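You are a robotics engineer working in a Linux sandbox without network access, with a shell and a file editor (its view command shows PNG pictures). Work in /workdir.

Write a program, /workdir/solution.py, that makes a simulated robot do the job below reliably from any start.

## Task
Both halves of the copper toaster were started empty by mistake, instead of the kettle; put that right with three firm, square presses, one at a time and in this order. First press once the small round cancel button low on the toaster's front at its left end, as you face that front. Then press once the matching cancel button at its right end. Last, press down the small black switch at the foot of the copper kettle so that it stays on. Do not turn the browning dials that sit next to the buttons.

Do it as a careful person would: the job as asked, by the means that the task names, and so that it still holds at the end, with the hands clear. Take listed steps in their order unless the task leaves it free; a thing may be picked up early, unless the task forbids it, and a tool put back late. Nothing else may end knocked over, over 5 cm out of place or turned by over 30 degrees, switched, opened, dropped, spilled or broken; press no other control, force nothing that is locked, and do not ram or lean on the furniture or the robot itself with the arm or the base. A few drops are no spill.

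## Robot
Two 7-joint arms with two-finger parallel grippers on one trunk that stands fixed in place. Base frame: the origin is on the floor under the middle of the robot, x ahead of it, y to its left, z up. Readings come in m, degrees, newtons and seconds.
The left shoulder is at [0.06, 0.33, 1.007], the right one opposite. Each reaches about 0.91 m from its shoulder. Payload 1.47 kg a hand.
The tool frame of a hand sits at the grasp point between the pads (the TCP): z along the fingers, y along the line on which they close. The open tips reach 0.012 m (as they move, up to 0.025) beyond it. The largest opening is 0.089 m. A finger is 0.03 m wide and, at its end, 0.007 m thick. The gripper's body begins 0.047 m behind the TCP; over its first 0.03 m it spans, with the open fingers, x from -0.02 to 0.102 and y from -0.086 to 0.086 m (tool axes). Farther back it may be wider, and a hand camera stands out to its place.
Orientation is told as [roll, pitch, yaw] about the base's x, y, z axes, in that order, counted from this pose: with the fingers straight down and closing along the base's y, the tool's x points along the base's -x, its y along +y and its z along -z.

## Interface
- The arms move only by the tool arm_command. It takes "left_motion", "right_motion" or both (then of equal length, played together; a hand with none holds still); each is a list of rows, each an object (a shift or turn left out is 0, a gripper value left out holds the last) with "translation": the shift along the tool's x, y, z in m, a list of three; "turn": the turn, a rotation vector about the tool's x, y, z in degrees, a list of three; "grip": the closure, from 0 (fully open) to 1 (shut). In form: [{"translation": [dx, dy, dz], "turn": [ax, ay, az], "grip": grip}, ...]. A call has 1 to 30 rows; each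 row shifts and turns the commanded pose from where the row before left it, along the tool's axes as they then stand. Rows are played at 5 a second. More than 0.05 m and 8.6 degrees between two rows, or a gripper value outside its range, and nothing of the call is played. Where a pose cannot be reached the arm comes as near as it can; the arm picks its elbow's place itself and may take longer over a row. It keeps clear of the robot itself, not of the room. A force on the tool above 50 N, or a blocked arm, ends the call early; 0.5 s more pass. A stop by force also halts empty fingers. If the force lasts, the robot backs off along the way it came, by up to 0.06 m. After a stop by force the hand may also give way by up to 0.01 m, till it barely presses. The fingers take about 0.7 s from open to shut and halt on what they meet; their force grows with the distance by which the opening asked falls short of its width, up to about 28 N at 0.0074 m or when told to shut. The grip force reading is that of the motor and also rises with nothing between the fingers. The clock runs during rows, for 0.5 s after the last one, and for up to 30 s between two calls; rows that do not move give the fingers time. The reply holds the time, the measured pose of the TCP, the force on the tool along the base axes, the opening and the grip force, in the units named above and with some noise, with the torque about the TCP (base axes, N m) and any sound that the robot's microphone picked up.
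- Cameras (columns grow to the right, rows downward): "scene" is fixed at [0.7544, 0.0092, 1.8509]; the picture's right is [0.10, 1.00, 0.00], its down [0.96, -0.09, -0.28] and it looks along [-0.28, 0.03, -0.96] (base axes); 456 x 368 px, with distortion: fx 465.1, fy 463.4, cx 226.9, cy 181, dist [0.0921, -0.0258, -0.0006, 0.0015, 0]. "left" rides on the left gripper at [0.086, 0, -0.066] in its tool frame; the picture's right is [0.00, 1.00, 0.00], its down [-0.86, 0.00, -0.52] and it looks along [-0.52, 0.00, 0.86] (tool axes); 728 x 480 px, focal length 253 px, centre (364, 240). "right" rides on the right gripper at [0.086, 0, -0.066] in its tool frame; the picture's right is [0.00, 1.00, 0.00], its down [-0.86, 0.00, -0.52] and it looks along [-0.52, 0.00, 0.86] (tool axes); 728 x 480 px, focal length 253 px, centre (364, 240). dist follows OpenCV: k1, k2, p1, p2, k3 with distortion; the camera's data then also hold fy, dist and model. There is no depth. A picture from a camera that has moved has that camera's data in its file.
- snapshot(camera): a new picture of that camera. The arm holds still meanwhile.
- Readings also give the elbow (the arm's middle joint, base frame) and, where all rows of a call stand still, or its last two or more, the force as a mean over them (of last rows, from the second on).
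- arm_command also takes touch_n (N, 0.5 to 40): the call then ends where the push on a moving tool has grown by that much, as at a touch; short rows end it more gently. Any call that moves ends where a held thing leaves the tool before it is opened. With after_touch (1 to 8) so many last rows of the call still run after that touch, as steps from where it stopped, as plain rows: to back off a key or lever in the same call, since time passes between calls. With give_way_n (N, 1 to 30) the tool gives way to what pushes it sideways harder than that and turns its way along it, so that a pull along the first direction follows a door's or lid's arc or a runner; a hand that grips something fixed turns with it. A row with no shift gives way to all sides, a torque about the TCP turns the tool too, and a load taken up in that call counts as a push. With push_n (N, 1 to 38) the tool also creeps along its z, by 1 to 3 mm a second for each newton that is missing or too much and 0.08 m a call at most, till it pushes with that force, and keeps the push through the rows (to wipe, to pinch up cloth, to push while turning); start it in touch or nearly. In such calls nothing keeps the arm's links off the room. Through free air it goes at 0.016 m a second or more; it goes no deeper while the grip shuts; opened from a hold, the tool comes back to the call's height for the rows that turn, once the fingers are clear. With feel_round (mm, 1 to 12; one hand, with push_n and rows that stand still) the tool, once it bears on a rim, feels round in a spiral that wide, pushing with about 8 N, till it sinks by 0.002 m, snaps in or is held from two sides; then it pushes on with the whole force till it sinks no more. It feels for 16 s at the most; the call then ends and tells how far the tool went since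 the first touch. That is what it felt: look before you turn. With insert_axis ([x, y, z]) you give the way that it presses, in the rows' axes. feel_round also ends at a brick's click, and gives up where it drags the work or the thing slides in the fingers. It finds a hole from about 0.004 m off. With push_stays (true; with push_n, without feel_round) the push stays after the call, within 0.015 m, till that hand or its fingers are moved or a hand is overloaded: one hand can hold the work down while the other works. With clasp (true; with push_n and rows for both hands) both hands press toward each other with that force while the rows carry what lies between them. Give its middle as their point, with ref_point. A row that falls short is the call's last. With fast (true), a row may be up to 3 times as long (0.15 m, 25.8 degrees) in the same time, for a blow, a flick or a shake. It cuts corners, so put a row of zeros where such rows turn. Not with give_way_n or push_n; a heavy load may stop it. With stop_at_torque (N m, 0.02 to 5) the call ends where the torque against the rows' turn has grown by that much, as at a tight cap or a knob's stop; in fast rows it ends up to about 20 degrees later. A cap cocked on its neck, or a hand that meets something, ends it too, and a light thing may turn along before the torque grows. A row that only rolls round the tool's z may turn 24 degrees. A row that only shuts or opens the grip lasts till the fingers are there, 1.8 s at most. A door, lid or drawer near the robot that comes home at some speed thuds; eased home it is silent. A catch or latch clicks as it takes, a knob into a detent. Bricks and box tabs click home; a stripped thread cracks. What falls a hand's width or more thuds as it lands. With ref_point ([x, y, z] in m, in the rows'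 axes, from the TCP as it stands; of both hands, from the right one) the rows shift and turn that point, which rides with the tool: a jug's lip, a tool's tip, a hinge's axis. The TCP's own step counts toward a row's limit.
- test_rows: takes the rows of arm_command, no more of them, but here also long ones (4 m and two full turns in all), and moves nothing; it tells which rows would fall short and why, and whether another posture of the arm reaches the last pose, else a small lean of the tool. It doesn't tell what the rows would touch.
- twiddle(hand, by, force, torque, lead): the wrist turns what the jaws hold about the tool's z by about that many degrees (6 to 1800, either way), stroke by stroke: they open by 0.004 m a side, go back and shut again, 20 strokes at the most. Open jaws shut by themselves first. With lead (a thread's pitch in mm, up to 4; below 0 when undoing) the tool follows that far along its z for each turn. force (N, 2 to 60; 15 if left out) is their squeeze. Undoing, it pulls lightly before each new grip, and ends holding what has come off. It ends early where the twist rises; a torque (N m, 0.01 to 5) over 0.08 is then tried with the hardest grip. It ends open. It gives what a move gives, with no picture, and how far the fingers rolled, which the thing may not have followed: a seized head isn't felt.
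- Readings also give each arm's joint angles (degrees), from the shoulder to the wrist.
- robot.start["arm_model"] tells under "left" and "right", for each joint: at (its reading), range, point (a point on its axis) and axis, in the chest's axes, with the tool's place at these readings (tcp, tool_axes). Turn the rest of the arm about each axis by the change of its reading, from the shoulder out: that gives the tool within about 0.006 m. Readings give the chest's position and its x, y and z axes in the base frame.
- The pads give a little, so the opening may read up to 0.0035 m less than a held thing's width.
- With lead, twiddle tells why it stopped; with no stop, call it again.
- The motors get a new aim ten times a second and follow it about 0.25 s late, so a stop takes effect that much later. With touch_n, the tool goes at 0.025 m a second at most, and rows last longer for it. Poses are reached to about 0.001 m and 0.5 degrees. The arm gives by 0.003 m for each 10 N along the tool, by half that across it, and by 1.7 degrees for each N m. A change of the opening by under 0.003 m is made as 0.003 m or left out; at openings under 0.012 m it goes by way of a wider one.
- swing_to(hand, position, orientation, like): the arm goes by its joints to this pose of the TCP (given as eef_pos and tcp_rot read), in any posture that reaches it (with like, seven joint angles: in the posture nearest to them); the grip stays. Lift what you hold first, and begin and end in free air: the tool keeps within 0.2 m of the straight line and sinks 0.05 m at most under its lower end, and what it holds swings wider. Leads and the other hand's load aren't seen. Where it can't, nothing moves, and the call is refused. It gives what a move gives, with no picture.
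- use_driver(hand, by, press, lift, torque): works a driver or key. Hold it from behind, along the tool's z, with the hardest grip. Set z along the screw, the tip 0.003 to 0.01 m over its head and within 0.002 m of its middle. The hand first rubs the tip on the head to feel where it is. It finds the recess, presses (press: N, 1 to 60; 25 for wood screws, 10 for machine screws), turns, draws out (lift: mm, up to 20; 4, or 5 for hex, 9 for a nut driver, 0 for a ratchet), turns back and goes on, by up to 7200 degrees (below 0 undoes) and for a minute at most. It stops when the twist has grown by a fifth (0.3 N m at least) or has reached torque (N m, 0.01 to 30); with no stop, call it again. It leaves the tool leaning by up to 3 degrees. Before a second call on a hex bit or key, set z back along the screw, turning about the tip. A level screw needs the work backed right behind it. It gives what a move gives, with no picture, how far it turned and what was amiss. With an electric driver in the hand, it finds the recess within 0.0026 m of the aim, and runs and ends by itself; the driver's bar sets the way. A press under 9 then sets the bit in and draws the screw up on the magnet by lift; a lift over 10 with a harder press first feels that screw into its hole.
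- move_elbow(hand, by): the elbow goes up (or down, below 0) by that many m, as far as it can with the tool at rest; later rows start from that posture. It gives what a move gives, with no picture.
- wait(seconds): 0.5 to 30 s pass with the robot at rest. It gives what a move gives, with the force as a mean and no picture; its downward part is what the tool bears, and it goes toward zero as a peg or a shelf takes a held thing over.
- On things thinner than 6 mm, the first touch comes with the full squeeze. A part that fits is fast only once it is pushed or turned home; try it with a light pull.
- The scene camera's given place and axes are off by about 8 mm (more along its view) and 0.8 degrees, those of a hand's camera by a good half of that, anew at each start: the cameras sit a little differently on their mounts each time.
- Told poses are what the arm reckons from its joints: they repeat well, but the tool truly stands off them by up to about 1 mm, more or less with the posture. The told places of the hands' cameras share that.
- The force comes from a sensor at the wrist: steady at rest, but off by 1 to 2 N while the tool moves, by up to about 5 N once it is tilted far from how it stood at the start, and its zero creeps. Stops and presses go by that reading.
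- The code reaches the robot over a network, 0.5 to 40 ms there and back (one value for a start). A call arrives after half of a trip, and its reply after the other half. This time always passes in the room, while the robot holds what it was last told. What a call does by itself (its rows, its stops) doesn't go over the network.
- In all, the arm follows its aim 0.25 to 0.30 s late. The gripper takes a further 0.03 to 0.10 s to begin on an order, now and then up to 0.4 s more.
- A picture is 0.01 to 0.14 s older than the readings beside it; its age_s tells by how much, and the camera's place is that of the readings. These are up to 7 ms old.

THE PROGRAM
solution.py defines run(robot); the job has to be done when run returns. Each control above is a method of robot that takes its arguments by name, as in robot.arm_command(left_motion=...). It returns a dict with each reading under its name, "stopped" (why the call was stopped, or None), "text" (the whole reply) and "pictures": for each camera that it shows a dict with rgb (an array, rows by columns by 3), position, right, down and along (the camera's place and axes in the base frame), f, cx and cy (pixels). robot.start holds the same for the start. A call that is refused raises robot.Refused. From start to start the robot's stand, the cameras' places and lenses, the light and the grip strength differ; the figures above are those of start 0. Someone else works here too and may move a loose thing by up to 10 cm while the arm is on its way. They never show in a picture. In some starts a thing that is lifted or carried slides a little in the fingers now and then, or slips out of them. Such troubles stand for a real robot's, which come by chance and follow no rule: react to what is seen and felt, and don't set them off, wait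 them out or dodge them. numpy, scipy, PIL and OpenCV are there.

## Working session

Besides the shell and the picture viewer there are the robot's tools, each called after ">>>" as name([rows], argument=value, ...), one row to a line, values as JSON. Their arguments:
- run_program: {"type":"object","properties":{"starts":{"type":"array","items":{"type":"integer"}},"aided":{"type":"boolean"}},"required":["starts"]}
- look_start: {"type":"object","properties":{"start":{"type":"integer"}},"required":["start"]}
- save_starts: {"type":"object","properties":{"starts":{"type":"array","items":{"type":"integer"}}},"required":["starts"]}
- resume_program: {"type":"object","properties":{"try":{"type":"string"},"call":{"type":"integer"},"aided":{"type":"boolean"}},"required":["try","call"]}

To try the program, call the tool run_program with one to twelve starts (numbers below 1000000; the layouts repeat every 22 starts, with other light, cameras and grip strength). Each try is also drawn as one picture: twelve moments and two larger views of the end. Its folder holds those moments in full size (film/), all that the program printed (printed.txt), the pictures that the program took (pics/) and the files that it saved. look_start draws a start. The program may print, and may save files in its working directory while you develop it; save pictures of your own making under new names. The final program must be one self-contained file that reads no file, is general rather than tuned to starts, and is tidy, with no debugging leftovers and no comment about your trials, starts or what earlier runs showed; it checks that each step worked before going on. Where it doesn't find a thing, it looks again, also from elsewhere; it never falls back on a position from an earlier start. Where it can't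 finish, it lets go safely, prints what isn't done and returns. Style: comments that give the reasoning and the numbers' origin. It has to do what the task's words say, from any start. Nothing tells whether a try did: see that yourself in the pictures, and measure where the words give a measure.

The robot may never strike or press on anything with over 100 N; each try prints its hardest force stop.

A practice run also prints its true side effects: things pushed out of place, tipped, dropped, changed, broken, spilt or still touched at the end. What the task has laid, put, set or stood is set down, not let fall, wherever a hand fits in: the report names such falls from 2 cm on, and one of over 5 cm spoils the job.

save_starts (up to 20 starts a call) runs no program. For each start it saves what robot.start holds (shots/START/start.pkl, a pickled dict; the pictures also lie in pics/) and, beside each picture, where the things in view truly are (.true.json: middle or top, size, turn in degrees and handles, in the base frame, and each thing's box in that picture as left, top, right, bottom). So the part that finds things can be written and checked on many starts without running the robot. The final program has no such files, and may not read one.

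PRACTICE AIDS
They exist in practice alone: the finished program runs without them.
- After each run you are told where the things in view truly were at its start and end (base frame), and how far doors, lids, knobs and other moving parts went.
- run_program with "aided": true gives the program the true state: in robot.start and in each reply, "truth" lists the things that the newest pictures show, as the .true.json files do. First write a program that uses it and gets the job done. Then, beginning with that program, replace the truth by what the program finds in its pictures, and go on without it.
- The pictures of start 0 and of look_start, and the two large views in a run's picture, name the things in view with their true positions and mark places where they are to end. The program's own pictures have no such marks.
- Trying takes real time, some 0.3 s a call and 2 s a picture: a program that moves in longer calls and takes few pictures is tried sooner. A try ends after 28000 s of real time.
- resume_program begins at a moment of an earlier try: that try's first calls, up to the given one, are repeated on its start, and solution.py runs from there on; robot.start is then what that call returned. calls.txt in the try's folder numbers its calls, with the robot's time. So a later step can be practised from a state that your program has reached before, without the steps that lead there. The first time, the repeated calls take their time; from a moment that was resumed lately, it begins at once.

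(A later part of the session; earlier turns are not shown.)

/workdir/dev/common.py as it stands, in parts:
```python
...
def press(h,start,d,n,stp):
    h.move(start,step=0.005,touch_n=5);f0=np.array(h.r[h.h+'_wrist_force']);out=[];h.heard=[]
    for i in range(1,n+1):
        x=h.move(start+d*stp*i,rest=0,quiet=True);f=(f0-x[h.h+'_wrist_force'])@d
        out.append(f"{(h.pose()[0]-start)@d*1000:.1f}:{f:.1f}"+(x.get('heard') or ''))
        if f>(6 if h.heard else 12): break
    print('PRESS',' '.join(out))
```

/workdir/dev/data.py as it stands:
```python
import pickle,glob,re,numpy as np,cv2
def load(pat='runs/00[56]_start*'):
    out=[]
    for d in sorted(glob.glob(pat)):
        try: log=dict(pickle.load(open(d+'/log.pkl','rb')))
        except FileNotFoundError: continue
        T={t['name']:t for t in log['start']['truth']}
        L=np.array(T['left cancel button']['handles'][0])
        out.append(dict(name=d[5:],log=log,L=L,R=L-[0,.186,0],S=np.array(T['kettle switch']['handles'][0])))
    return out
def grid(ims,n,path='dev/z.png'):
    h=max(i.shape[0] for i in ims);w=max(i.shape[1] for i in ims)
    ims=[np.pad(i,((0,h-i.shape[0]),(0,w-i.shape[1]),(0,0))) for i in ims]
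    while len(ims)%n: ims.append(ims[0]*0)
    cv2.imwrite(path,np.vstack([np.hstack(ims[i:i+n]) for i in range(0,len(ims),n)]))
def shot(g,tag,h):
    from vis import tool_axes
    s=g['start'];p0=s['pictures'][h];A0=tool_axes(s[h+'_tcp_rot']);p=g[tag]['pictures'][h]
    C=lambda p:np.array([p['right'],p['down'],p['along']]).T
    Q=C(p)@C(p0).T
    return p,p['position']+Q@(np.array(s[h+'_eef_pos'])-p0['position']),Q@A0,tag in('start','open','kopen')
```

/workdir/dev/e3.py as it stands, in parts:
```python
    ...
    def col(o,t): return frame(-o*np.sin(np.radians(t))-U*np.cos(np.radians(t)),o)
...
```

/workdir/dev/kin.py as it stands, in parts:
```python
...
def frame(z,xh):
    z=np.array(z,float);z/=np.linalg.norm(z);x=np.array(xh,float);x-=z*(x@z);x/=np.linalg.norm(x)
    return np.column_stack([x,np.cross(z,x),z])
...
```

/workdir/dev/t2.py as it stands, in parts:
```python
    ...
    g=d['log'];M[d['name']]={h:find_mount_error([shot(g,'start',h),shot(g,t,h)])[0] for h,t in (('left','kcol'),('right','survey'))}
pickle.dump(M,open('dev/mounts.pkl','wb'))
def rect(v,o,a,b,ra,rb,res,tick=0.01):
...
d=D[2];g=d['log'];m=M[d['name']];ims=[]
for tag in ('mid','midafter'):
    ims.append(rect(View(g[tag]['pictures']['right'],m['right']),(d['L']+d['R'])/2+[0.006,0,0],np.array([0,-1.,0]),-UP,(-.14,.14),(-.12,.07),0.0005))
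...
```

View /workdir/dev/z.png

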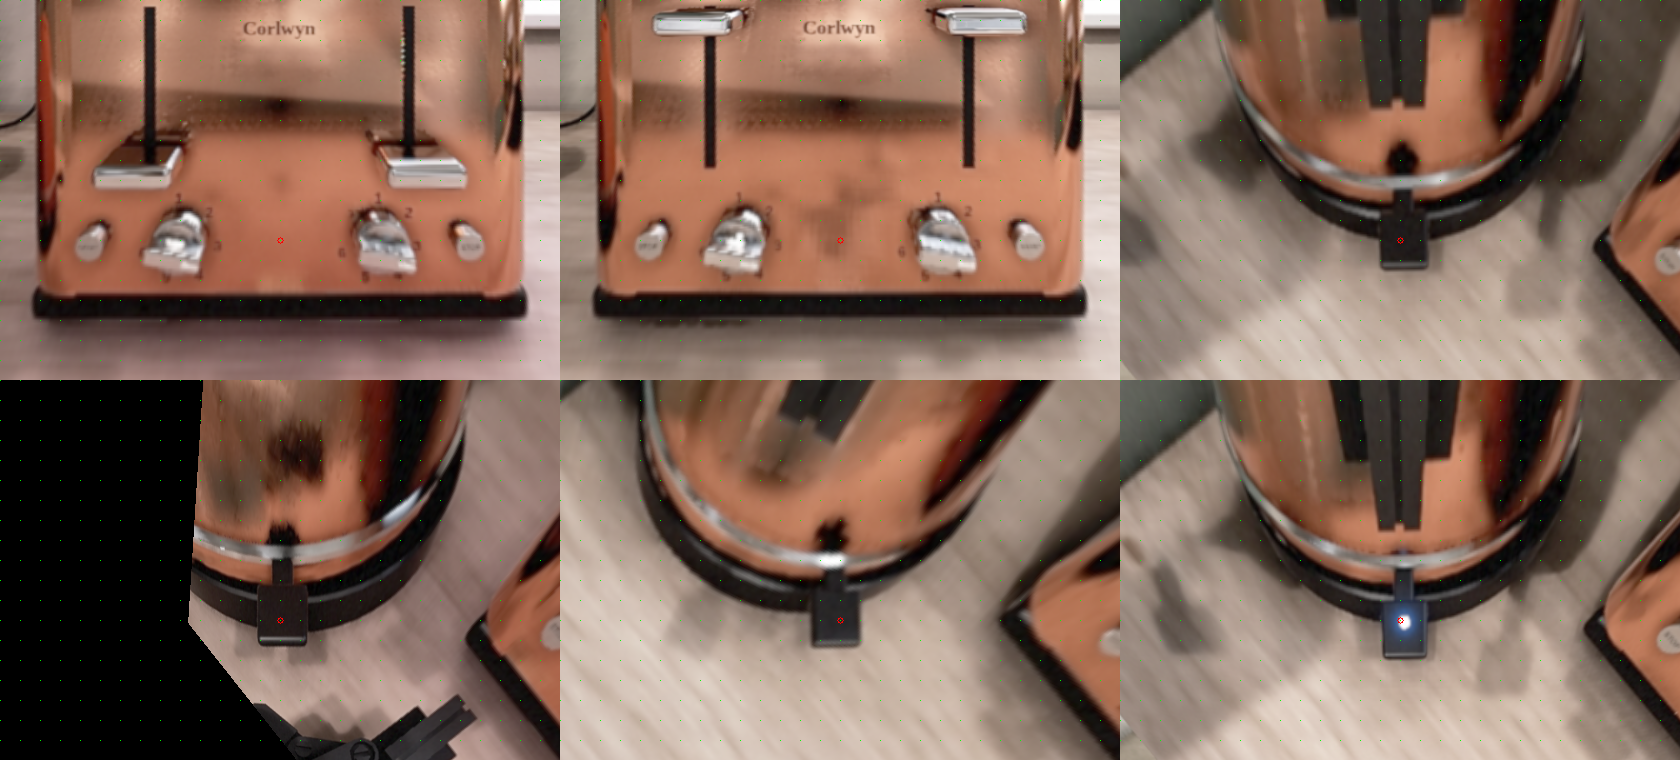

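```bash
cd /workdir; cat > solution.py <<'E'
"""Cancel both halves of the copper toaster, left then right, and switch the kettle on.

The right hand points forward and presses the buttons, the left hand points down and
presses the switch, each with its shut fingertips. Every target is found with the
pressing hand's own camera, first from afar and again just before the press. A press
is one stroke to the end stop, and is confirmed by its sound and by sight.

Lengths are in m, forces in N, places in the robot's base frame.
"""
import itertools

import cv2
import numpy as np
from scipy import ndimage
from scipy.spatial.transform import Rotation

UP = np.array([0.0, 0.0, 1.0])

# The gripper, from the robot's data sheet.
TIP_OPEN, TIP_SHUT = 0.012, 0.025       # how far the fingertips reach beyond the TCP
FINGER_WIDTH, FINGER_END = 0.030, 0.007
HALF_OPENING = 0.0445

# The toaster's front, measured in rectified pictures. One level row holds button,
# dial, dial, button; the black plinth runs below it and the levers sit above it.
BUTTON_SPACING, DIAL_SPACING, LEVER_SPACING = 0.186, 0.100, 0.130
BUTTON_RADIUS = 0.0068
BUTTON_PROUD = 0.006                    # the buttons' faces stand this far out of the copper
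BUTTON_HEIGHT = 0.050                   # above the counter
BUTTON_TRAVEL = 0.003
PLINTH_DROP = 0.032                     # below the row
LEVER_DOWN, LEVER_UP = 0.043, 0.111     # above the row
LEVER_PROUD = 0.014                     # in front of the buttons' faces

# The kettle, measured likewise. The switch is a flat paddle that points away from the
# kettle's axis and overhangs the round black base.
BASE_RADIUS = 0.105
SWITCH_WIDTH, SWITCH_THICKNESS = 0.024, 0.008
SWITCH_ROOT, SWITCH_END = 0.114, 0.143  # from the kettle's axis
SWITCH_HEIGHT = 0.038                   # of its top, above the counter
SWITCH_TRAVEL = 0.010                   # at the paddle's middle

# The controls click at 1 to 5 N and the toaster starts to slide at about 16 N, so a
# press is firm at 6 N, and one that has not clicked at 12 N has missed.
FIRM_FORCE, MOST_FORCE = 6.0, 12.0
GUARD_FORCE = 5.0                       # well above the sensor's 1 to 2 N error in motion

# The fingers point 8 degrees down at the buttons, which lifts the wrist off the
# counter, and lean 5 degrees off the kettle; the strokes go along the controls' axes.
BUTTON_PITCH, SWITCH_PITCH = 8.0, 85.0

TRIES = 3


class Failure(Exception):
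    """A step that cannot be finished; the text says why."""


# ---------------------------------------------------------------------------- geometry

def unit(v):
    v = np.asarray(v, float)
    return v / np.linalg.norm(v, axis=-1, keepdims=True)


def heading(angle):
    """Level unit vectors at these angles (radians) from straight ahead."""
    return np.stack([np.cos(angle), np.sin(angle), np.zeros_like(angle)], -1)


def bearing(v):
    return np.arctan2(v[..., 1], v[..., 0])


FINGERS_DOWN = np.diag([-1.0, 1.0, -1.0])   # the pose that roll, pitch and yaw count from


def axes_from_rpy(rpy):
    return Rotation.from_euler("xyz", rpy, degrees=True).as_matrix() @ FINGERS_DOWN


def rpy_from_axes(axes):
    return Rotation.from_matrix(axes @ FINGERS_DOWN).as_euler("xyz", degrees=True)


def pointing(toward, pitch, camera_on_top):
    """Tool axes (columns) with the fingers `pitch` degrees below the level vector `toward`."""
    c, s = np.cos(np.radians(pitch)), np.sin(np.radians(pitch))
    z = c * toward - s * UP
    x = (s * toward + c * UP) * (1 if camera_on_top else -1)
    return np.column_stack([x, np.cross(z, x), z])


# ---------------------------------------------------------------------------- pictures

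class View:
    """A hand camera's picture, with the camera's place put right by its mount error."""

    def __init__(self, picture, mount=(np.zeros(3), 0.0)):
        offset, roll = mount
        told = np.array([picture["right"], picture["down"], picture["along"]], float)
        self.axes = Rotation.from_rotvec(roll * told[2]).apply(told)
        self.eye = np.asarray(picture["position"]) + offset @ self.axes
        self.focal = picture["f"]
        self.centre = np.array([picture["cx"], picture["cy"]])
        # In logarithms, exposure and colour cast drop out of every difference. The
        # slight blur and the 12 grey levels keep the grain of black areas down.
        logs = np.log(cv2.GaussianBlur(picture["rgb"].astype(np.float32), (0, 0), 0.7) + 12.0)
        self.light = logs[..., 0]                               # red: wood is bright in it
        self.copper = logs[..., 0] - logs[..., 1:].mean(-1)     # copper 0.7, wood 0.2, grey 0
        self.blue = logs[..., 2]

    def pixel(self, points):
        local = (points - self.eye) @ self.axes.T
        return local[..., :2] / np.maximum(local[..., 2:], 1e-3) * self.focal + self.centre

    def ray(self, pixels):
        flat = (pixels - self.centre) / self.focal
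        return np.concatenate([flat, np.ones_like(flat[..., :1])], -1) @ self.axes

    def read(self, image, points):
        return read_pixels(image, self.pixel(points))


def read_pixels(image, pixels):
    """The image's values at these pixels; NaN outside of it."""
    return ndimage.map_coordinates(image, [pixels[..., 1], pixels[..., 0]], order=1, cval=np.nan)


# An outline is an array (3, n, 3): points on a thing's edge, the edge's direction at
# each point, and the direction that leads out of the thing.

def line(start, end, outward, count=6):
    points = np.linspace(start, end, 2 * count + 1)[1::2]
    along = unit(np.subtract(end, start))
    return np.array([points, np.tile(along, (count, 1)), np.tile(outward, (count, 1))])


def arc(centre, radius, middle, across, half_angle, count=22):
    angles = np.radians(np.linspace(-half_angle, half_angle, count))[:, None]
    outward = np.cos(angles) * middle + np.sin(angles) * across
    along = np.cos(angles) * across - np.sin(angles) * middle
    return np.array([centre + radius * outward, along, outward])


def edge_score(view, image, outline, shifts, full_step):
    """For each shift of the outline, how well (up to 1) the image rises across it.

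    Rises beyond `full_step` count little more, so that many matching points outweigh
    a few glaring ones. The rise is taken over 3 pixels, the width of a blurred edge.
    """
    points, along, outward = outline
    here = view.pixel(points)
    across = unit(view.pixel(points + 1e-4 * along) - here)[:, ::-1] * [1.5, -1.5]
    across *= np.sign(((view.pixel(points + 1e-4 * outward) - here) * across).sum(-1))[:, None]
    pixels = view.pixel(points + shifts[:, None])
    rise = read_pixels(image, pixels + across) - read_pixels(image, pixels - across)
    return np.tanh(np.nan_to_num(rise) / full_step).mean(-1)


def best_shift(score, directions, span, step):
    """The shift along `directions` with the best score, coarse to fine, and that score."""
    best = np.zeros(3)
    while step > 1e-4:
        ticks = np.arange(-span, span + step / 2, step)
        grid = np.array(list(itertools.product(ticks, repeat=len(directions))))
        shifts = best + grid @ np.array(directions)
        scores = score(shifts)
        best = shifts[scores.argmax()]
        span, step = 1.5 * step, step / 2
    return best, scores.max()


# ------------------------------------------------------------------- the camera's mount

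def finger_outline(is_open):
    """The fingertips' edges that the hand camera sees, in the tool frame."""
    top = FINGER_WIDTH / 2
    inner, end = (HALF_OPENING, TIP_OPEN) if is_open else (0.0, TIP_SHUT)
    outer = inner + FINGER_END
    edges = [line([top, inner + 0.002, end], [top, outer, end], [0, 0, 1]),
             line([top, outer, end], [top, outer, end - 0.016], [0, 1, 0])]
    if is_open:
        # The pad's end and far edge. It is 2 mm thick, 1 mm smaller all round than the
        # finger, and has rounded corners, which are left out.
        edges += [line([0.012, inner, end - 0.001], [-0.010, inner, end - 0.001], [0, 0, 1]),
                  line([-0.014, inner, end - 0.004], [-0.014, inner, end - 0.016], [0, -1, 0])]
    finger = np.concatenate(edges, 1)
    return np.concatenate([finger, finger * [1, -1, 1]], 1)


def find_mount(open_picture, shut_picture, tcp, axes):
    """The camera's true (offset, roll) against its told place, or None.

    The camera may sit a button's width off, but the fingers stand exactly where the
    arm says. What is left of its tilt cancels for things close to the fingertips.
    """
    views = View(open_picture), View(shut_picture)
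    camera = views[1]
    images = [view.light + 2 * view.copper for view in views]   # fingers: dark, and not red
    outlines = [finger_outline(True) @ axes.T, finger_outline(False) @ axes.T]
    for outline in outlines:
        outline[0] += tcp - camera.eye

    def fit(roll, about, span, step):
        unroll = Rotation.from_rotvec(roll * camera.axes[2]).as_matrix()
        placed = [outline @ unroll for outline in outlines]
        for outline in placed:
            outline[0] += camera.eye + about

        def score(shifts):
            scores = [edge_score(camera, image, outline, shifts, 1.5)
                      for image, outline in zip(images, placed)]
            return np.average(scores, 0, weights=[outline.shape[1] for outline in placed])

        shift, quality = best_shift(score, camera.axes, span, step)
        return quality, roll, about + shift

    # The spans are over three times the data sheet's 5 mm and 0.45 degrees.
    rough = fit(0.0, np.zeros(3), 0.020, 0.00125)[2]
    fits = [fit(roll, rough, 0.0016, 0.0004) for roll in np.radians(np.linspace(-1.6, 1.6, 33))]
    quality, roll, shift = max(fits, key=lambda found: found[0])
    TRACE("mount", quality)
    return (-camera.axes @ shift, roll) if quality > 0.4 else None


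# -------------------------------------------------------------------------- the toaster

class Toaster:
    """The toaster's front, given by the middles of its buttons' faces."""

    def __init__(self, left, right):
        self.buttons = {"left": left, "right": right}
        self.middle = (left + right) / 2
        self.leftward = unit(left - right)
        self.inward = np.cross(self.leftward, UP)

    @classmethod
    def from_rays(cls, eye, left_ray, right_ray):
        """The row is level and of known length, which fixes it on two falling rays."""
        left, right = left_ray / -left_ray[2], right_ray / -right_ray[2]
        drop = BUTTON_SPACING / np.linalg.norm(left - right)
        return cls(eye + drop * left, eye + drop * right)

    def at(self, leftward, up, inward):
        """Points at these offsets (numbers or arrays) from the middle of the row."""
        offsets = np.stack(np.broadcast_arrays(leftward, up, inward), -1)
        return self.middle + offsets @ np.array([self.leftward, UP, self.inward])


def grey_spots(view, count=40):
    """Pixels of the clearest grey spots on redder ground, for buttons of 6 to 25 pixels."""
    def blur(sigma):
        return cv2.GaussianBlur(view.copper, (0, 0), sigma)

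    spots = np.max([blur(2 * sigma) - blur(sigma) for sigma in (2, 3, 4.5, 7)], 0)
    rows, columns = np.nonzero(spots == ndimage.maximum_filter(spots, 7))
    clearest = np.argsort(-(spots * blur(8))[rows, columns])[:count]
    return np.column_stack([columns, rows])[clearest].astype(float)


def front_score(view, toaster):
    """The weakest of the contrasts that a toaster's front must show at this place."""
    turn = np.linspace(0, 2 * np.pi, 8, endpoint=False)

    def ring(leftward, radius, inward):
        points = toaster.at(leftward + radius * np.cos(turn), radius * np.sin(turn), inward)
        return np.median(view.read(view.copper, points))

    contrasts = []
    for side in (0.5, -0.5):
        # Grey within each control, copper 7 mm outside of its rim (the dials' is 15 mm).
        for leftward, inner, outer in ((side * BUTTON_SPACING, 0.002, 0.014),
                                       (side * DIAL_SPACING, 0.006, 0.022)):
            contrasts.append(ring(leftward, outer, BUTTON_PROUD) - ring(leftward, inner, 0.0))
    span = np.linspace(-0.5, 0.5, 9) * BUTTON_SPACING
    copper = view.read(view.light, toaster.at(span, 0.012 - PLINTH_DROP, BUTTON_PROUD))
    plinth = view.read(view.light, toaster.at(span, -PLINTH_DROP, BUTTON_PROUD))
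    contrasts.append(np.median(copper - plinth) / 2)    # brightness differs twice as much
    return np.nan_to_num(np.min(contrasts))


def fit_button(view, toaster, side):
    """The ray to the middle of a button's face, and how well its rim matches.

    Only the lower rim borders on plain copper: above it, the chrome shank shows.
    """
    guess = toaster.buttons[side]
    rim = arc(guess, BUTTON_RADIUS, -UP, toaster.leftward, 105)
    shift, quality = best_shift(lambda shifts: edge_score(view, view.copper, rim, shifts, 0.5),
                                [toaster.leftward, UP], 0.007, 0.0007)
    return guess + shift - view.eye, quality


def find_toaster(view):
    """The toaster in an upright picture taken from above its buttons, or None."""
    spots = grey_spots(view)
    rays = view.ray(spots[np.argsort(spots[:, 0])])
    best, best_score = None, 0.0
    for left, right in itertools.combinations(rays[rays[:, 2] < -0.1], 2):
        toaster = Toaster.from_rays(view.eye, left, right)
        sight = toaster.middle - view.eye
        if 0.1 < np.linalg.norm(sight) < 0.9 and unit(sight) @ toaster.inward > 0.4:
            score = front_score(view, toaster)
            if score > best_score:
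                best, best_score = toaster, score
    TRACE("front", best_score)
    if best_score < 0.12:
        return None
    for _ in range(2):      # the second pass has the rims at their true size
        (left, left_quality), (right, right_quality) = (
            fit_button(view, best, side) for side in ("left", "right"))
        best = Toaster.from_rays(view.eye, left, right)
    TRACE("rims", min(left_quality, right_quality))
    return best if min(left_quality, right_quality) > 0.3 else None


def lever_is_up(view, toaster, side):
    """Whether the grey lever has left the lower end of its slot, so that copper shows."""
    slot = LEVER_SPACING / 2 * (1 if side == "left" else -1)
    beside = slot + np.array([-0.014, -0.011, -0.008, 0.008, 0.011, 0.014])
    there = np.median(view.read(view.copper, toaster.at(beside, LEVER_DOWN, -LEVER_PROUD)))
    between_dials = toaster.at(np.linspace(-0.025, 0.025, 7), 0.0, BUTTON_PROUD)
    TRACE("lever", there / np.median(view.read(view.copper, between_dials)))
    return there > 0.55 * np.median(view.read(view.copper, between_dials))


# --------------------------------------------------------------------------- the kettle

def find_kettle(view, counter):
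    """The point on the counter under the kettle's axis, or None.

    It shows as the near rim of a black disc on the lighter counter, under a copper body.
    """
    ticks = np.arange(-0.7, 0.7, 0.006)     # all round the camera, as far as the arm reaches
    x, y = np.meshgrid(view.eye[0] + ticks, view.eye[1] + ticks)
    centres = np.column_stack([x.ravel(), y.ravel(), np.full(x.size, counter)])[:, None]
    outward = heading(bearing(view.eye - centres) + np.radians(np.linspace(-60, 60, 13)))
    around = centres + (BASE_RADIUS + 0.007) * outward
    black = view.read(view.light, centres + BASE_RADIUS * outward + 0.007 * UP)
    rim = np.nan_to_num(np.tanh(view.read(view.light, around) - black)).mean(-1)
    body = view.read(view.copper, centres + 0.09 * outward + 0.065 * UP)
    redder = np.nan_to_num(np.tanh((body - view.read(view.copper, around)) / 0.2)).mean(-1)
    scores = rim + 0.5 * redder
    best = scores.argmax()
    centre = centres[best, 0]

    near = heading(bearing(view.eye - centre))
    outline = arc(centre, BASE_RADIUS, near, np.cross(UP, near), 60, 40)
    shift, quality = best_shift(lambda shifts: edge_score(view, view.light, outline, shifts, 1.0),
                                np.eye(3)[:2], 0.016, 0.001)
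    TRACE("kettle", rim[best], redder[best], quality)
    return centre + shift if quality > 0.35 and redder[best] > 0.3 else None


def switch_outline(kettle, outward):
    """The paddle's end and the outer half of its sides, which stand out over the counter."""
    end = kettle + SWITCH_END * outward + (SWITCH_HEIGHT - SWITCH_THICKNESS / 2) * UP
    sideways = np.cross(UP, outward)
    a, b = end + SWITCH_WIDTH / 2 * sideways, end - SWITCH_WIDTH / 2 * sideways
    back = (SWITCH_ROOT - SWITCH_END) / 2 * outward
    return np.concatenate([line(a, b, outward), line(a, a + back, sideways, 5),
                           line(b, b + back, -sideways, 5)], 1)


def find_switch(view, kettle):
    """The middle of the switch's top, sought round the kettle's visible half, or None."""
    def fit(angle):
        outward = heading(angle)
        outline = switch_outline(kettle, outward)
        shift, quality = best_shift(
            lambda shifts: edge_score(view, view.light, outline, shifts, 1.0),
            [outward, np.cross(UP, outward)], 0.005, 0.001)
        middle = kettle + (SWITCH_ROOT + SWITCH_END) / 2 * outward + SWITCH_HEIGHT * UP
        return quality, middle + shift

    # Steps of 3 degrees are 7.5 mm at the paddle's end, so the searches overlap.
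    angles = bearing(view.eye - kettle) + np.radians(np.arange(-90, 91, 3))
    quality, middle = max(map(fit, angles), key=lambda found: found[0])
    TRACE("switch", quality)
    return middle if quality > 0.45 else None


def lamp_is_lit(view, switch):
    """Whether the lamp in the pressed switch shines: a bright spot in a blue glow."""
    ticks = np.linspace(-0.009, 0.009, 19)
    x, y = np.meshgrid(ticks, ticks)
    paddle = switch + np.stack([x, y, np.full_like(x, -SWITCH_TRAVEL)], -1)
    blue, red = view.read(view.blue, paddle), view.read(view.light, paddle)
    TRACE("lamp", np.exp(blue.max()), np.percentile(blue - red, 90))
    return blue.max() > np.log(170) and np.percentile(blue - red, 90) > 0.3


def TRACE(*a):
    print("  ", a[0], np.round(a[1:], 2))
E
cat > dev/t3.py <<'E'
import sys;sys.path.insert(0,'dev');sys.path.insert(0,'.')
from data import *
import solution as S,time,collections
from solution import *
np.set_printoptions(precision=2,suppress=True,linewidth=170)
tr=[];S.TRACE=lambda *a:tr.append(a)
D=load();M=pickle.load(open('dev/mounts.pkl','rb'))
def rep(name,rows):
    a=np.array(rows,float);print(f"{name:10s} miss {np.isnan(a[:,0]).sum()} mean",np.nanmean(a,0),'\n             min ',np.nanmin(a,0),' max',np.nanmax(a,0))
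for tag in ('open','survey','mid','L','Lafter','R','Rafter','midafter'):
    rows=[];t=time.time()
    for d in D:
        tr.clear();v=View(d['log'][tag]['pictures']['right'],M[d['name']]['right']);T=find_toaster(v)
        if T is None: print(d['name'],tag,tr);rows.append([np.nan]*10);continue
        lever_is_up(v,T,'left');lever_is_up(v,T,'right')
        rows.append(np.r_[(T.buttons['left']-d['L'])*1e3,(T.buttons['right']-d['R'])*1e3,[x[1] for x in tr]])
    rep(tag,rows)
print((time.time()-t)/10)
for tag,h in (('start','left'),('kover','left'),('kfront','left'),('kcol','left'),('khover','left'),('kafter','left')):
    rows=[];t=time.time()
    for d in D:
        tr.clear();v=View(d['log'][tag]['pictures'][h],M[d['name']][h]);K=find_kettle(v,0.915)
        if K is None: print(d['name'],tag,np.array(tr[0][1:]));rows.append([np.nan]*10);continue
        s=find_switch(v,K);lamp_is_lit(v,d['S'])
        rows.append(np.r_[(s-d['S'])[:2]*1e3 if s is not None else [np.nan]*2,(K-d['S']-[.084,.1,0])[:2]*1e3,tr[0][1:],tr[1][1:],tr[2][1:]])
    rep(tag,rows)
print((time.time()-t)/10)
E
python3 dev/t3.py 2>&1 | grep -v -i warn
```

```text
open       miss 0 mean [ 2.    0.57 -0.23  2.44  0.57 -0.23  0.34  0.76  0.11  0.06] 
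             min  [ 0.46 -1.63 -4.24 -0.82 -1.63 -4.24  0.21  0.73  0.01  0.01]  max [3.97 2.6  2.61 5.32 2.61 2.61 0.6  0.8  0.19 0.11]
survey     miss 0 mean [ 1.89  0.61 -0.24  2.37  0.61 -0.24  0.3   0.76  0.09  0.06] 
             min  [ 0.3  -1.61 -4.39 -0.99 -1.61 -4.39  0.19  0.73  0.    0.  ]  max [4.07 2.88 2.64 5.32 2.9  2.64 0.6  0.8  0.17 0.13]
mid        miss 0 mean [ 0.87  0.24 -0.27  1.64  0.24 -0.27  0.5   0.78  0.03 -0.01] 
             min  [-0.08 -1.61 -3.67  0.36 -1.61 -3.67  0.2   0.75 -0.09 -0.08]  max [1.5  1.69 1.19 2.65 1.69 1.19 0.63 0.82 0.13 0.06]
L          miss 0 mean [ 0.8   0.3   0.1   1.34  0.3   0.1   0.35  0.73  0.01 -0.02] 
             min  [-0.88 -1.51 -3.35  1.   -1.51 -3.35  0.13  0.68 -0.13 -0.1 ]  max [1.44 1.65 1.95 2.67 1.65 1.95 0.6  0.77 0.08 0.04]
Lafter     miss 0 mean [ 0.6   0.46  0.19  1.19  0.46  0.19  0.46  0.73  0.95 -0.01] 
             min  [-0.56 -1.26 -3.34  0.75 -1.26 -3.34  0.23  0.66  0.78 -0.1 ]  max [1.2  1.85 1.94 2.05 1.85 1.94 0.6  0.77 1.03 0.06]
R          miss 0 mean [ 1.36  0.39 -0.72  1.87  0.39 -0.72  0.39  0.63  0.95  0.05] 
             min  [-0.34 -1.34 -2.91 -0.19 -1.34 -2.91  0.13  0.53  0.83 -0.08]  max [2.71 2.14 0.94 3.79 2.14 0.94 0.62 0.78 1.07 0.16]
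Rafter     miss 0 mean [ 1.31  0.26 -0.72  1.97  0.27 -0.72  0.47  0.64  0.96  0.9 ] 
             min  [-0.3  -1.41 -2.56 -0.25 -1.41 -2.56  0.18  0.54  0.83  0.75]  max [2.46 1.91 0.98 3.75 1.92 0.98 0.64 0.77 1.09 0.97]
midafter   miss 0 mean [ 1.14  0.23 -0.23  1.8   0.24 -0.23  0.52  0.76  1.    0.87] 
             min  [ 0.05 -1.76 -3.72  0.85 -1.76 -3.72  0.3   0.72  0.9   0.78]  max [2.   1.78 1.36 2.72 1.78 1.36 0.63 0.8  1.14 0.98]
0.5841452836990356
start      miss 0 mean [-0.48  5.74 -1.48  0.6   0.79  0.87  0.8   0.72 87.95  0.16] 
             min  [-3.47  3.18 -5.54 -3.23  0.68  0.76  0.71  0.55 62.94  0.03]  max [  3.19  10.95   2.24   8.07   0.86   0.96   0.85   0.82 117.67   0.31]
kover      miss 1 mean [ 0.45  4.05 -0.94 -1.22  0.8   0.87  0.8   0.71 98.51  0.21] 
             min  [-2.04 -0.18 -4.93 -4.88  0.72  0.74  0.73  0.43 70.17  0.01]  max [  4.68   6.75   2.72   1.31   0.87   0.96   0.87   0.81 114.16   0.32]
kfront     miss 0 mean [  1.55   3.35   0.02   0.91   0.67   0.82   0.62   0.79 103.48   0.2 ] 
             min  [-0.34  1.3  -1.8  -0.88  0.63  0.71  0.57  0.6  71.73  0.03]  max [  4.81   4.92   2.44   3.01   0.71   0.91   0.66   0.85 131.02   0.32]
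kcol       miss 0 mean [ 1.88  2.2  -0.04  0.78  0.62  0.69  0.54  0.76 76.44 -0.02] 
             min  [-0.03  0.31 -2.82 -0.34  0.52  0.56  0.47  0.66 56.53 -0.12]  max [ 3.97  3.85  1.49  1.72  0.65  0.88  0.61  0.79 89.92  0.1 ]
khover     miss 0 mean [ 1.87  2.24 -0.59  0.46  0.63  0.48  0.46  0.76 75.37 -0.01] 
             min  [ 0.1   0.73 -2.09 -0.66  0.57  0.36  0.39  0.66 56.48 -0.11]  max [ 4.09  3.65  0.95  1.06  0.68  0.61  0.53  0.8  96.12  0.12]
kafter     miss 0 mean [ -0.52  -2.28   0.05   0.18   0.65   0.52   0.45   0.63 258.08   1.05] 
             min  [ -2.22  -3.95  -1.51  -0.96   0.56   0.37   0.39   0.54 239.02   0.88]  max [  1.7   -0.87   2.16   1.15   0.7    0.66   0.51   0.7  267.     1.32]
0.5390256404876709
```

```bash
cd /workdir; cat > dev/t4.py <<'E'
import sys;sys.path.insert(0,'dev');sys.path.insert(0,'.')
from data import *
import solution as S,itertools
from solution import *
np.set_printoptions(precision=2,suppress=True,linewidth=170)
tr=[];S.TRACE=lambda *a:tr.append(a)
D=load();M=pickle.load(open('dev/mounts.pkl','rb'))
omin=np.min;comp=[]
for tag in ('survey','mid','L','R'):
    rows=[]
    for d in D:
        v=View(d['log'][tag]['pictures']['right'],M[d['name']]['right'])
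        sp=grey_spots(v);rays=v.ray(sp[np.argsort(sp[:,0])]);good=[(0,None)];bad=[0]
        rank=[int(np.linalg.norm(sp-v.pixel(d[k]),axis=1).argmin()) for k in 'LR']
        for a,b in itertools.combinations(rays[rays[:,2]<-.1],2):
            T=Toaster.from_rays(v.eye,a,b);s=T.middle-v.eye
            if .1<np.linalg.norm(s)<.9 and unit(s)@T.inward>.4:
                sc=front_score(v,T)
                if max(np.linalg.norm(T.buttons['left']-d['L']),np.linalg.norm(T.buttons['right']-d['R']))<.025: good.append((sc,T))
                else: bad.append(sc)
        sc,T=max(good,key=lambda x:x[0])
        np.min=lambda c:(comp.append(c),omin(c))[1];front_score(v,T);front_score(v,Toaster(d['L'],d['R']));np.min=omin
        rows.append(np.r_[max(rank),max(bad),comp[-2],comp[-1]])
    rows=np.array(rows);print(tag,'rank',rows[:,0].max(),'false',rows[:,1].max(),'coarse min',rows[:,2:7].min(0),'true min',rows[:,7:].min(0))
# kettle painted out, switch painted out
for tag in ('kover','kfront','kcol','khover'):
    rows=[]
    for d in D:
        p=dict(d['log'][tag]['pictures']['left']);m=M[d['name']]['left'];v=View(p,m);C=d['S']+[.084,.1,-.038]
        a=np.linspace(0,6.28,40);P=np.r_[C+.125*heading(a),C+.08*heading(a)+.17*UP,C+.15*heading(a)+.03*UP]
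        im=p['rgb'].copy();col=np.median(im[60:100,300:400].reshape(-1,3),0)
        cv2.fillConvexPoly(im,cv2.convexHull(np.clip(v.pixel(P),-2000,2000).astype(np.int32)),col.tolist());tr.clear();find_kettle(View(dict(p,rgb=im),m),.915);k=tr[0][1:]
        im=p['rgb'].copy();c=v.pixel(d['S']);r=int(.028*253/((d['S']-v.eye)@v.axes[2]))
        mask=np.zeros(im.shape[:2],np.uint8);cv2.circle(mask,tuple(c.astype(int).tolist()),r,1,-1);im=cv2.inpaint(im,mask,5,cv2.INPAINT_TELEA)
        tr.clear();find_switch(View(dict(p,rgb=im),m),C);rows.append(np.r_[k,tr[0][1:]])
    print(tag,'false kettle (rim, redder, fit), false switch',np.max(rows,0))
E
python3 dev/t4.py 2>&1 | grep -v -i warn
```

```text
survey rank 2.0 false 0.18788683 coarse min [0.65 0.77 0.58 0.58 0.19] true min [0.59 0.81 0.48 0.56 0.21]
mid rank 5.0 false 0.05375266 coarse min [0.65 0.78 0.58 0.73 0.2 ] true min [0.66 0.82 0.57 0.7  0.5 ]
L rank 39.0 false 0.14971805 coarse min [0.65 0.68 0.52 0.5  0.13] true min [0.67 0.81 0.47 0.56 0.79]
R rank 18.0 false 0.059052944 coarse min [0.57 0.66 0.6  0.64 0.13] true min [0.47 0.69 0.59 0.75 0.8 ]
kover false kettle (rim, redder, fit), false switch [0.43 0.99 0.33 0.52]
kfront false kettle (rim, redder, fit), false switch [0.49 0.99 0.28 0.39]
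kcol false kettle (rim, redder, fit), false switch [0.39 0.91 0.18 0.29]
khover false kettle (rim, redder, fit), false switch [0.4  0.68 0.17 0.27]
```

```bash
cd /workdir; python3 - <<'E'
s=open('solution.py').read()
def rep(a,b):
    global s
    assert s.count(a)==1,a
    s=s.replace(a,b)
rep('''    span = np.linspace(-0.5, 0.5, 9) * BUTTON_SPACING
    copper = view.read(view.light, toaster.at(span, 0.012 - PLINTH_DROP, BUTTON_PROUD))
    plinth = view.read(view.light, toaster.at(span, -PLINTH_DROP, BUTTON_PROUD))
    contrasts.append(np.median(copper - plinth) / 2)    # brightness differs twice as much
    return np.nan_to_num(np.min(contrasts))
''','''    # A spot may be centred on a button's shank, up to 9 mm high, and the plinth with it.
    span = np.linspace(-0.5, 0.5, 9) * BUTTON_SPACING
    drops = PLINTH_DROP + np.array([[0.0], [0.005], [0.010]])
    row = view.read(view.light, toaster.at(span, 0.0, BUTTON_PROUD))
    plinth = view.read(view.light, toaster.at(span, -drops, BUTTON_PROUD))
    contrasts.append(np.median(row - plinth, 1).max() / 2)  # brightness steps are twice as big
    return np.nan_to_num(np.min(contrasts))
''')
rep('count=40):\n    """Pixels','count=60):\n    """Pixels')
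rep('''    if best_score < 0.12:
''','''    if best_score < 0.25:   # half the contrast of chrome on copper
''')
rep('''def find_kettle(view, counter):''','''def find_kettle(view, toaster):''')
rep('''    It shows as the near rim of a black disc on the lighter counter, under a copper body.
    """
''','''    It shows as the near rim of a black disc on the lighter counter, under a copper body.
    The toaster gives the counter's height. It is copper over black too, so its own
    place is left out.
    """
    counter = toaster.middle[2] - BUTTON_HEIGHT
''')
rep('''    scores = rim + 0.5 * redder
    best = scores.argmax()
''','''    apart = np.linalg.norm(centres[:, 0] - toaster.at(0.0, -BUTTON_HEIGHT, TOASTER_HALF), axis=1)
    scores = rim * (redder > 0.2) * (apart > TOASTER_HALF + BASE_RADIUS - 0.02)
    best = scores.argmax()
''')
rep('''    TRACE("kettle", rim[best], redder[best], quality)
    return centre + shift if quality > 0.35 and redder[best] > 0.3 else None
''','''    TRACE("kettle", scores[best], redder[best], quality)
    return centre + shift if min(scores[best], quality) > 0.3 else None
''')
rep('''PLINTH_DROP = 0.032                     # below the row
LEVER_DOWN, LEVER_UP = 0.043, 0.111     # above the row
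''','''TOASTER_HALF = 0.125                    # half its width, and about half its depth
PLINTH_DROP = 0.032                     # below the row
LEVER_DOWN = 0.043                      # above the row, while that half is on
''')
rep('return middle if quality > 0.45 else None','return middle if quality > 0.5 else None')
a=s.index('def TRACE')
s=s[:a]+'''# ---------------------------------------------------------------------------- the hands

class Hand:
    """One arm with its camera. Places given to it are those of the shut fingertips."""

    def __init__(self, robot, side):
        self.robot, self.side = robot, side
        self.reply = robot.start
        self.aim = self.pose()      # the commanded TCP and tool axes, which rows count from
        self.mount = None
        self.heard = ""
        self.way_back = []          # the places passed on the way in, last one nearest

    def reading(self, name):
        return np.array(self.reply[f"{self.side}_{name}"], float)

    def pose(self):
        return self.reading("eef_pos"), axes_from_rpy(self.reading("tcp_rot"))

    def play(self, rows, **options):
        self.reply = self.robot.arm_command(**{f"{self.side}_motion": rows}, **options)
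        self.heard += f" {self.reply.get('heard') or ''}"

    def rows_to(self, tip, axes, step):
        """Rows for a straight move, which becomes the new aim."""
        start, start_axes = self.aim
        self.aim = tip - TIP_SHUT * axes[:, 2], axes
        shift = self.aim[0] - start
        turn = Rotation.from_matrix(start_axes.T @ axes).as_rotvec(degrees=True)
        # A row may turn 8.6 degrees; a call takes 30 rows, of which two are kept for rest.
        count = int(np.clip(np.ceil(max(np.linalg.norm(shift) / step, np.linalg.norm(turn) / 6)),
                            1, 28))
        rows = []
        for done in range(count):
            now = start_axes @ Rotation.from_rotvec(turn * done / count, degrees=True).as_matrix()
            rows.append({"translation": (shift @ now / count).tolist(),
                         "turn": (turn / count).tolist()})
        return rows

    def move(self, tip, axes, guarded=False):
        """Go straight to a pose in free air and come to rest; tells whether it got there.

        A guarded move is slow and ends at a light touch: it is for the way into the
        reach of things that someone may have shifted since the last picture.
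        """
        rows = self.rows_to(tip, axes, 0.005 if guarded else 0.03)
        self.play(rows + [{}, {}], **({"touch_n": GUARD_FORCE} if guarded else {}))
        return self.arrived()

    def swing(self, tip, axes, joints):
        """Go to a pose by the joints, ending in the posture nearest to `joints`."""
        self.aim = tip - TIP_SHUT * axes[:, 2], axes
        self.reply = self.robot.swing_to(hand=self.side, position=self.aim[0].tolist(),
                                         orientation=rpy_from_axes(axes).tolist(), like=joints)
        return self.arrived()

    def arrived(self):
        """Whether the hand is at its aim, within three times the arm's own accuracy."""
        (wanted, wanted_axes), (tcp, axes) = self.aim, self.pose()
        self.aim = tcp, axes        # stops and limits move the commanded pose to the true one
        askew = np.degrees(Rotation.from_matrix(wanted_axes.T @ axes).magnitude())
        if self.reply["stopped"] or np.linalg.norm(tcp - wanted) > 0.002 or askew > 1: TRACE("short " + str(self.reply["stopped"]), *(tcp - wanted) * 1000, askew)
        return not self.reply["stopped"] and np.linalg.norm(tcp - wanted) < 0.003 and askew < 1.5

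    def enter(self, tip, axes):
        """A guarded move towards a control, which `leave` retraces."""
        tcp, now = self.aim
        self.way_back.append((tcp + TIP_SHUT * now[:, 2], now))
        return self.move(tip, axes, guarded=True)

    def leave(self, keep=0):
        """Back out the way the hand came in, but for the first `keep` moves."""
        while len(self.way_back) > keep:
            self.move(*self.way_back.pop())

    def picture(self):
        return self.robot.snapshot(camera=self.side)["pictures"][self.side]

    def look(self):
        return View(self.picture(), self.mount)

    def calibrate(self):
        """Find the camera's mount error on the fingertips, and leave them shut."""
        tcp, axes = self.pose()
        outward = 1 if self.side == "left" else -1
        # Dark things behind the fingers spoil the fit; a few cm away the ground differs.
        for shift in ([0, 0, 0], [-0.04, 0.03 * outward, 0], [0.03, 0.03 * outward, 0.03]):
            if any(shift):
                self.move(tcp + TIP_SHUT * axes[:, 2] + shift, axes)
            pictures = []
            for grip in (0.0, 1.0):
                self.play([{"grip": grip}])
                pictures.append(self.picture())
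            self.mount = find_mount(*pictures, *self.pose())
            if self.mount is not None:
                return
        raise Failure(f"the {self.side} camera does not show the fingertips clearly")

    def press(self, target, direction, travel, axes):
        """Press a control once and let it go; returns what was heard meanwhile.

        One smooth stroke takes it nearly home. Steps of 1 mm, each worth 3 N at most on
        this arm, then firm the push up. The hand never eases off in between, as it
        would at a stop by touch, so the control is not worked twice.
        """
        self.heard = ""
        depth_in = len(self.way_back)
        unloaded = self.reading("wrist_force")
        # 6 mm is more than the pictures can be off, so this touches only the unexpected.
        if self.enter(target - 0.006 * direction, axes):
            # 14 mm past home covers that error and the give of arm and kettle at 12 N.
            for depth in np.arange(travel - 0.001, travel + 0.014, 0.001):
                self.play(self.rows_to(target + depth * direction, axes, 0.0015))
                push = (unloaded - self.reading("wrist_force")) @ direction
                TRACE("push" + self.heard.rstrip(), depth * 1000, push, (self.pose()[0] + TIP_SHUT * axes[:, 2] - target) @ direction * 1000)
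                if self.reply["stopped"]:
                    self.aim = self.pose()
                    break
                if push > (FIRM_FORCE if "click" in self.heard else MOST_FORCE):
                    break
        self.leave(keep=depth_in)
        TRACE("heard " + " ".join(self.heard.split()), *target * 1000)
        return self.heard


# ------------------------------------------------------------------------------ the job

# Places (fingertips, yaw, pitch) from which each hand searches the counter ahead, the
# first also being its place of rest. They are fixed to the robot: in front of the chest,
# above worktop height, and clear of the other arm.
SEARCH = {
    "right": [([0.47, -0.08, 1.10], 0, 10), ([0.43, -0.08, 1.17], 0, 25),
              ([0.47, -0.16, 1.10], 20, 10), ([0.47, -0.08, 1.10], -25, 10)],
    "left": [([0.41, 0.21, 1.20], 0, 65), ([0.40, 0.13, 1.24], 15, 55),
             ([0.36, 0.23, 1.24], -15, 65)],
}

# The right arm's posture for pointing forward (from its joint model): elbow up, and the
# wrist's offset above the tool's axis, where it stays clear of the counter.
FORWARD_JOINTS = [40.0, -25.0, 5.0, 143.0, -103.0, 48.0, 118.0]

SAME_PLACE = 0.008      # two sightings of a thing that stood still agree better than this


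def search_poses(hand):
    return [(np.array(tip), pointing(heading(np.radians(yaw)), pitch, hand.side == "right"))
            for tip, yaw, pitch in SEARCH[hand.side]]


def face_toaster(hand, toaster=None):
    """Look at the toaster from straight in front; returns the view and the toaster.

    From 0.11 m the whole front is in the picture, and it could be pushed 0.1 m closer
    without meeting the fingers. From 0.03 m above the row, the copper mirrors the plain
    counter rather than the robot.
    """
    def sightings():
        yield toaster
        for pose in search_poses(hand):
            hand.move(*pose)
            yield find_toaster(hand.look())

    for rough in sightings():
        if rough is not None:
            hand.move(rough.at(0.0, 0.03, -0.11), pointing(rough.inward, BUTTON_PITCH, True))
            view = hand.look()
            found = find_toaster(view)
            if found is not None:
                return view, found
    raise Failure("the toaster's buttons are not in sight")


def cancel_half(hand, side, view, toaster):
    """Press one cancel button, starting and ending as `face_toaster` leaves the hand."""
    for _ in range(TRIES):
        was_on = not lever_is_up(view, toaster, side)
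        button, axes = toaster.buttons[side], pointing(toaster.inward, BUTTON_PITCH, True)
        heard = ""
        # At 0.065 m, the far button is still in the picture for a last check.
        if hand.enter(button - 0.065 * toaster.inward, axes):
            close = find_toaster(hand.look())
            if close is not None and np.linalg.norm(close.buttons[side] - button) < SAME_PLACE:
                toaster = close
                heard = hand.press(close.buttons[side], close.inward, BUTTON_TRAVEL, axes)
        hand.leave()
        view, toaster = face_toaster(hand, toaster)
        # Only a press that left no sign at all is made again: it must count once.
        lever_up = lever_is_up(view, toaster, side)
        if "pop" in heard or (lever_up and ("click" in heard or (was_on and heard))):
            return view, toaster
    raise Failure(f"the {side} cancel button could not be reached or did not release its lever")


def look_down_on(kettle, outward, radius, height):
    """The pose for the switch's press, at a radius from the kettle and a height over the switch."""
    tip = kettle + radius * outward + (SWITCH_HEIGHT + height) * UP
    return tip, pointing(-outward, SWITCH_PITCH, False)


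def hover_over_switch(hand, toaster, kettle, outward):
    """Go in from this side of the kettle; returns the switch and the tool's axes, or None.

    The camera is on the side away from the kettle, so that only the hand's flat side
    passes it. From 0.27 m out the way is guarded: that is the 0.16 m of the first
    look, which clears the spout, and the 0.1 m that the kettle may have been moved.
    """
    hand.move(*look_down_on(kettle, outward, 0.27, 0.13))
    pose, earlier = look_down_on(kettle, outward, 0.16, 0.10), None
    for _ in range(TRIES + 1):
        if not hand.enter(*pose):
            return None
        view = hand.look()
        kettle = find_kettle(view, toaster)
        switch = None if kettle is None else find_switch(view, kettle)
        if switch is None:
            return None
        if earlier is not None and np.linalg.norm(switch - earlier) < SAME_PLACE:
            return switch, pose[1]
        # From lower than 0.06 m the paddle would merge with the black base behind it.
        away = (switch - kettle) * [1, 1, 0]
        pose, earlier = look_down_on(kettle, unit(away), np.linalg.norm(away), 0.06), switch
    return None


def switch_on_kettle(hand, toaster):
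    """Press the kettle's switch down, and see its lamp stay lit with the finger off it."""
    # Where the switch does not stand out from afar, it lies in front of the base, on
    # the side towards the camera; later rounds go in a little to either side of that.
    for pose, aside in zip(search_poses(hand), np.radians([0, 25, -25])):
        hand.move(*pose)
        view = hand.look()
        kettle = find_kettle(view, toaster)
        if kettle is None:
            continue
        switch = find_switch(view, kettle)
        angle = bearing(view.eye - kettle) + aside if switch is None else bearing(switch - kettle)
        hover = hover_over_switch(hand, toaster, kettle, heading(angle))
        lit = False
        if hover is not None:
            switch, axes = hover
            hand.press(switch, -UP, SWITCH_TRAVEL, axes)
            lit = lamp_is_lit(hand.look(), switch)
        hand.leave()
        if lit:
            return
    raise Failure("the kettle's switch was not found, or its lamp did not stay lit")


def withdraw(hand):
    hand.leave()
    hand.move(*search_poses(hand)[0])


def run(robot):
    left, right = Hand(robot, "left"), Hand(robot, "right")
    to_do = ["left cancel button", "right cancel button", "kettle switch"]
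    working = None      # the hand that is out over the counter
    try:
        left.calibrate()
        right.calibrate()
        withdraw(left)
        if not right.swing(*search_poses(right)[0], FORWARD_JOINTS):
            raise Failure("the right hand could not be turned forward")

        working = right
        view, toaster = face_toaster(right)
        for side in ("left", "right"):
            view, toaster = cancel_half(right, side, view, toaster)
            print(f"Done: {to_do.pop(0)}.")
        withdraw(right)

        working = left
        switch_on_kettle(left, toaster)
        print(f"Done: {to_do.pop(0)}.")
    except (Failure, robot.Refused) as reason:
        print(f"Not done: {', '.join(to_do)} ({reason}).")
    if working is not None:
        working.aim = working.pose() if to_do else working.aim
        try:
            withdraw(working)
        except robot.Refused as reason:
            print(f"The {working.side} hand could not be drawn back ({reason}).")


def TRACE(*a):
    open("trace.txt", "a").write(f"{a[0]} {np.round(np.array(a[1:], float), 2).tolist()}\\n")
'''
open('solution.py','w').write(s)
E
sed -i "s/K=find_kettle(v,0.915)/K=find_kettle(v,Toaster(d['L'],d['R']))/" dev/t3.py; sed -i "s/find_kettle(View(dict(p,rgb=im),m),.915)/find_kettle(View(dict(p,rgb=im),m),Toaster(d['L'],d['R']))/" dev/t4.py; python3 dev/t4.py 2>&1 | grep -v -i warn;  python3 dev/t3.py 2>&1 | grep -v -i warn | grep -v mean | tail -14
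```

```text
survey rank 2.0 false 0.29780388 coarse min [0.65 0.77 0.58 0.58 0.72] true min [0.59 0.81 0.48 0.56 0.74]
mid rank 5.0 false 0.28955334 coarse min [0.65 0.78 0.58 0.73 0.99] true min [0.66 0.82 0.57 0.7  0.89]
L rank 39.0 false 0.27043656 coarse min [0.65 0.68 0.52 0.61 0.99] true min [0.67 0.81 0.47 0.56 0.97]
R rank 18.0 false 0.22806539 coarse min [0.57 0.66 0.6  0.64 0.93] true min [0.47 0.69 0.59 0.75 0.89]
kover false kettle (rim, redder, fit), false switch [0.37 0.68 0.35 0.52]
kfront false kettle (rim, redder, fit), false switch [0.24 0.48 0.21 0.39]
kcol false kettle (rim, redder, fit), false switch [0.14 0.3  0.11 0.29]
khover false kettle (rim, redder, fit), false switch [0.14 0.25 0.09 0.27]
             min  [-0.88 -1.59 -3.35  0.99 -1.59 -3.35  0.52  0.68 -0.13 -0.1 ]  max [1.44 1.65 1.95 2.67 1.65 1.95 0.65 0.77 0.08 0.04]
             min  [-0.56 -1.21 -3.34  0.75 -1.21 -3.34  0.54  0.66  0.78 -0.09]  max [1.01 1.85 1.94 2.05 1.85 1.94 0.6  0.77 1.03 0.06]
             min  [-0.34 -1.34 -2.91 -0.19 -1.34 -2.91  0.57  0.53  0.83 -0.08]  max [2.71 2.14 0.94 3.79 2.14 0.94 0.72 0.78 1.07 0.16]
006_start10 Rafter [('front', np.float32(0.6710478)), ('rims', np.float32(0.2800687))]
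             min  [-0.3  -1.41 -2.56 -0.25 -1.41 -2.56  0.55  0.54  0.83  0.75]  max [2.46 1.91 0.98 3.75 1.92 0.98 0.64 0.77 1.09 0.96]
             min  [ 0.05 -1.76 -3.72  0.85 -1.76 -3.72  0.56  0.72  0.9   0.78]  max [2.   1.78 1.36 2.72 1.78 1.36 0.67 0.8  1.14 0.98]
1.4624345779418946
             min  [-3.47  3.15 -5.54 -3.23  0.71  0.63  0.71  0.55 62.94  0.03]  max [  3.19  10.96   2.24   8.2    0.86   0.96   0.85   0.82 117.67   0.31]
             min  [-2.04 -0.18 -4.93 -4.88  0.72  0.74  0.73  0.43 70.17  0.01]  max [  4.68   6.75   2.72   1.31   0.87   0.96   0.87   0.81 114.16   0.32]
             min  [-0.33  1.34 -1.8  -1.44  0.64  0.57  0.58  0.6  71.73  0.03]  max [  4.81   4.92   1.94   3.01   0.73   0.89   0.66   0.85 131.02   0.32]
             min  [-0.03  0.35 -2.32 -0.64  0.57  0.45  0.47  0.66 56.53 -0.12]  max [ 3.97  3.85  1.6   1.72  0.68  0.76  0.6   0.79 89.92  0.1 ]
             min  [ 0.1   0.71 -2.09 -0.66  0.58  0.26  0.39  0.66 56.48 -0.11]  max [ 4.09  3.57  0.95  1.06  0.68  0.61  0.52  0.8  96.12  0.12]
             min  [ -2.21  -3.95  -3.26  -0.96   0.57   0.33   0.39   0.54 239.02   0.88]  max [  1.65  -0.87   2.16   1.8    0.73   0.66   0.51   0.7  267.     1.32]
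0.6403578996658326
```

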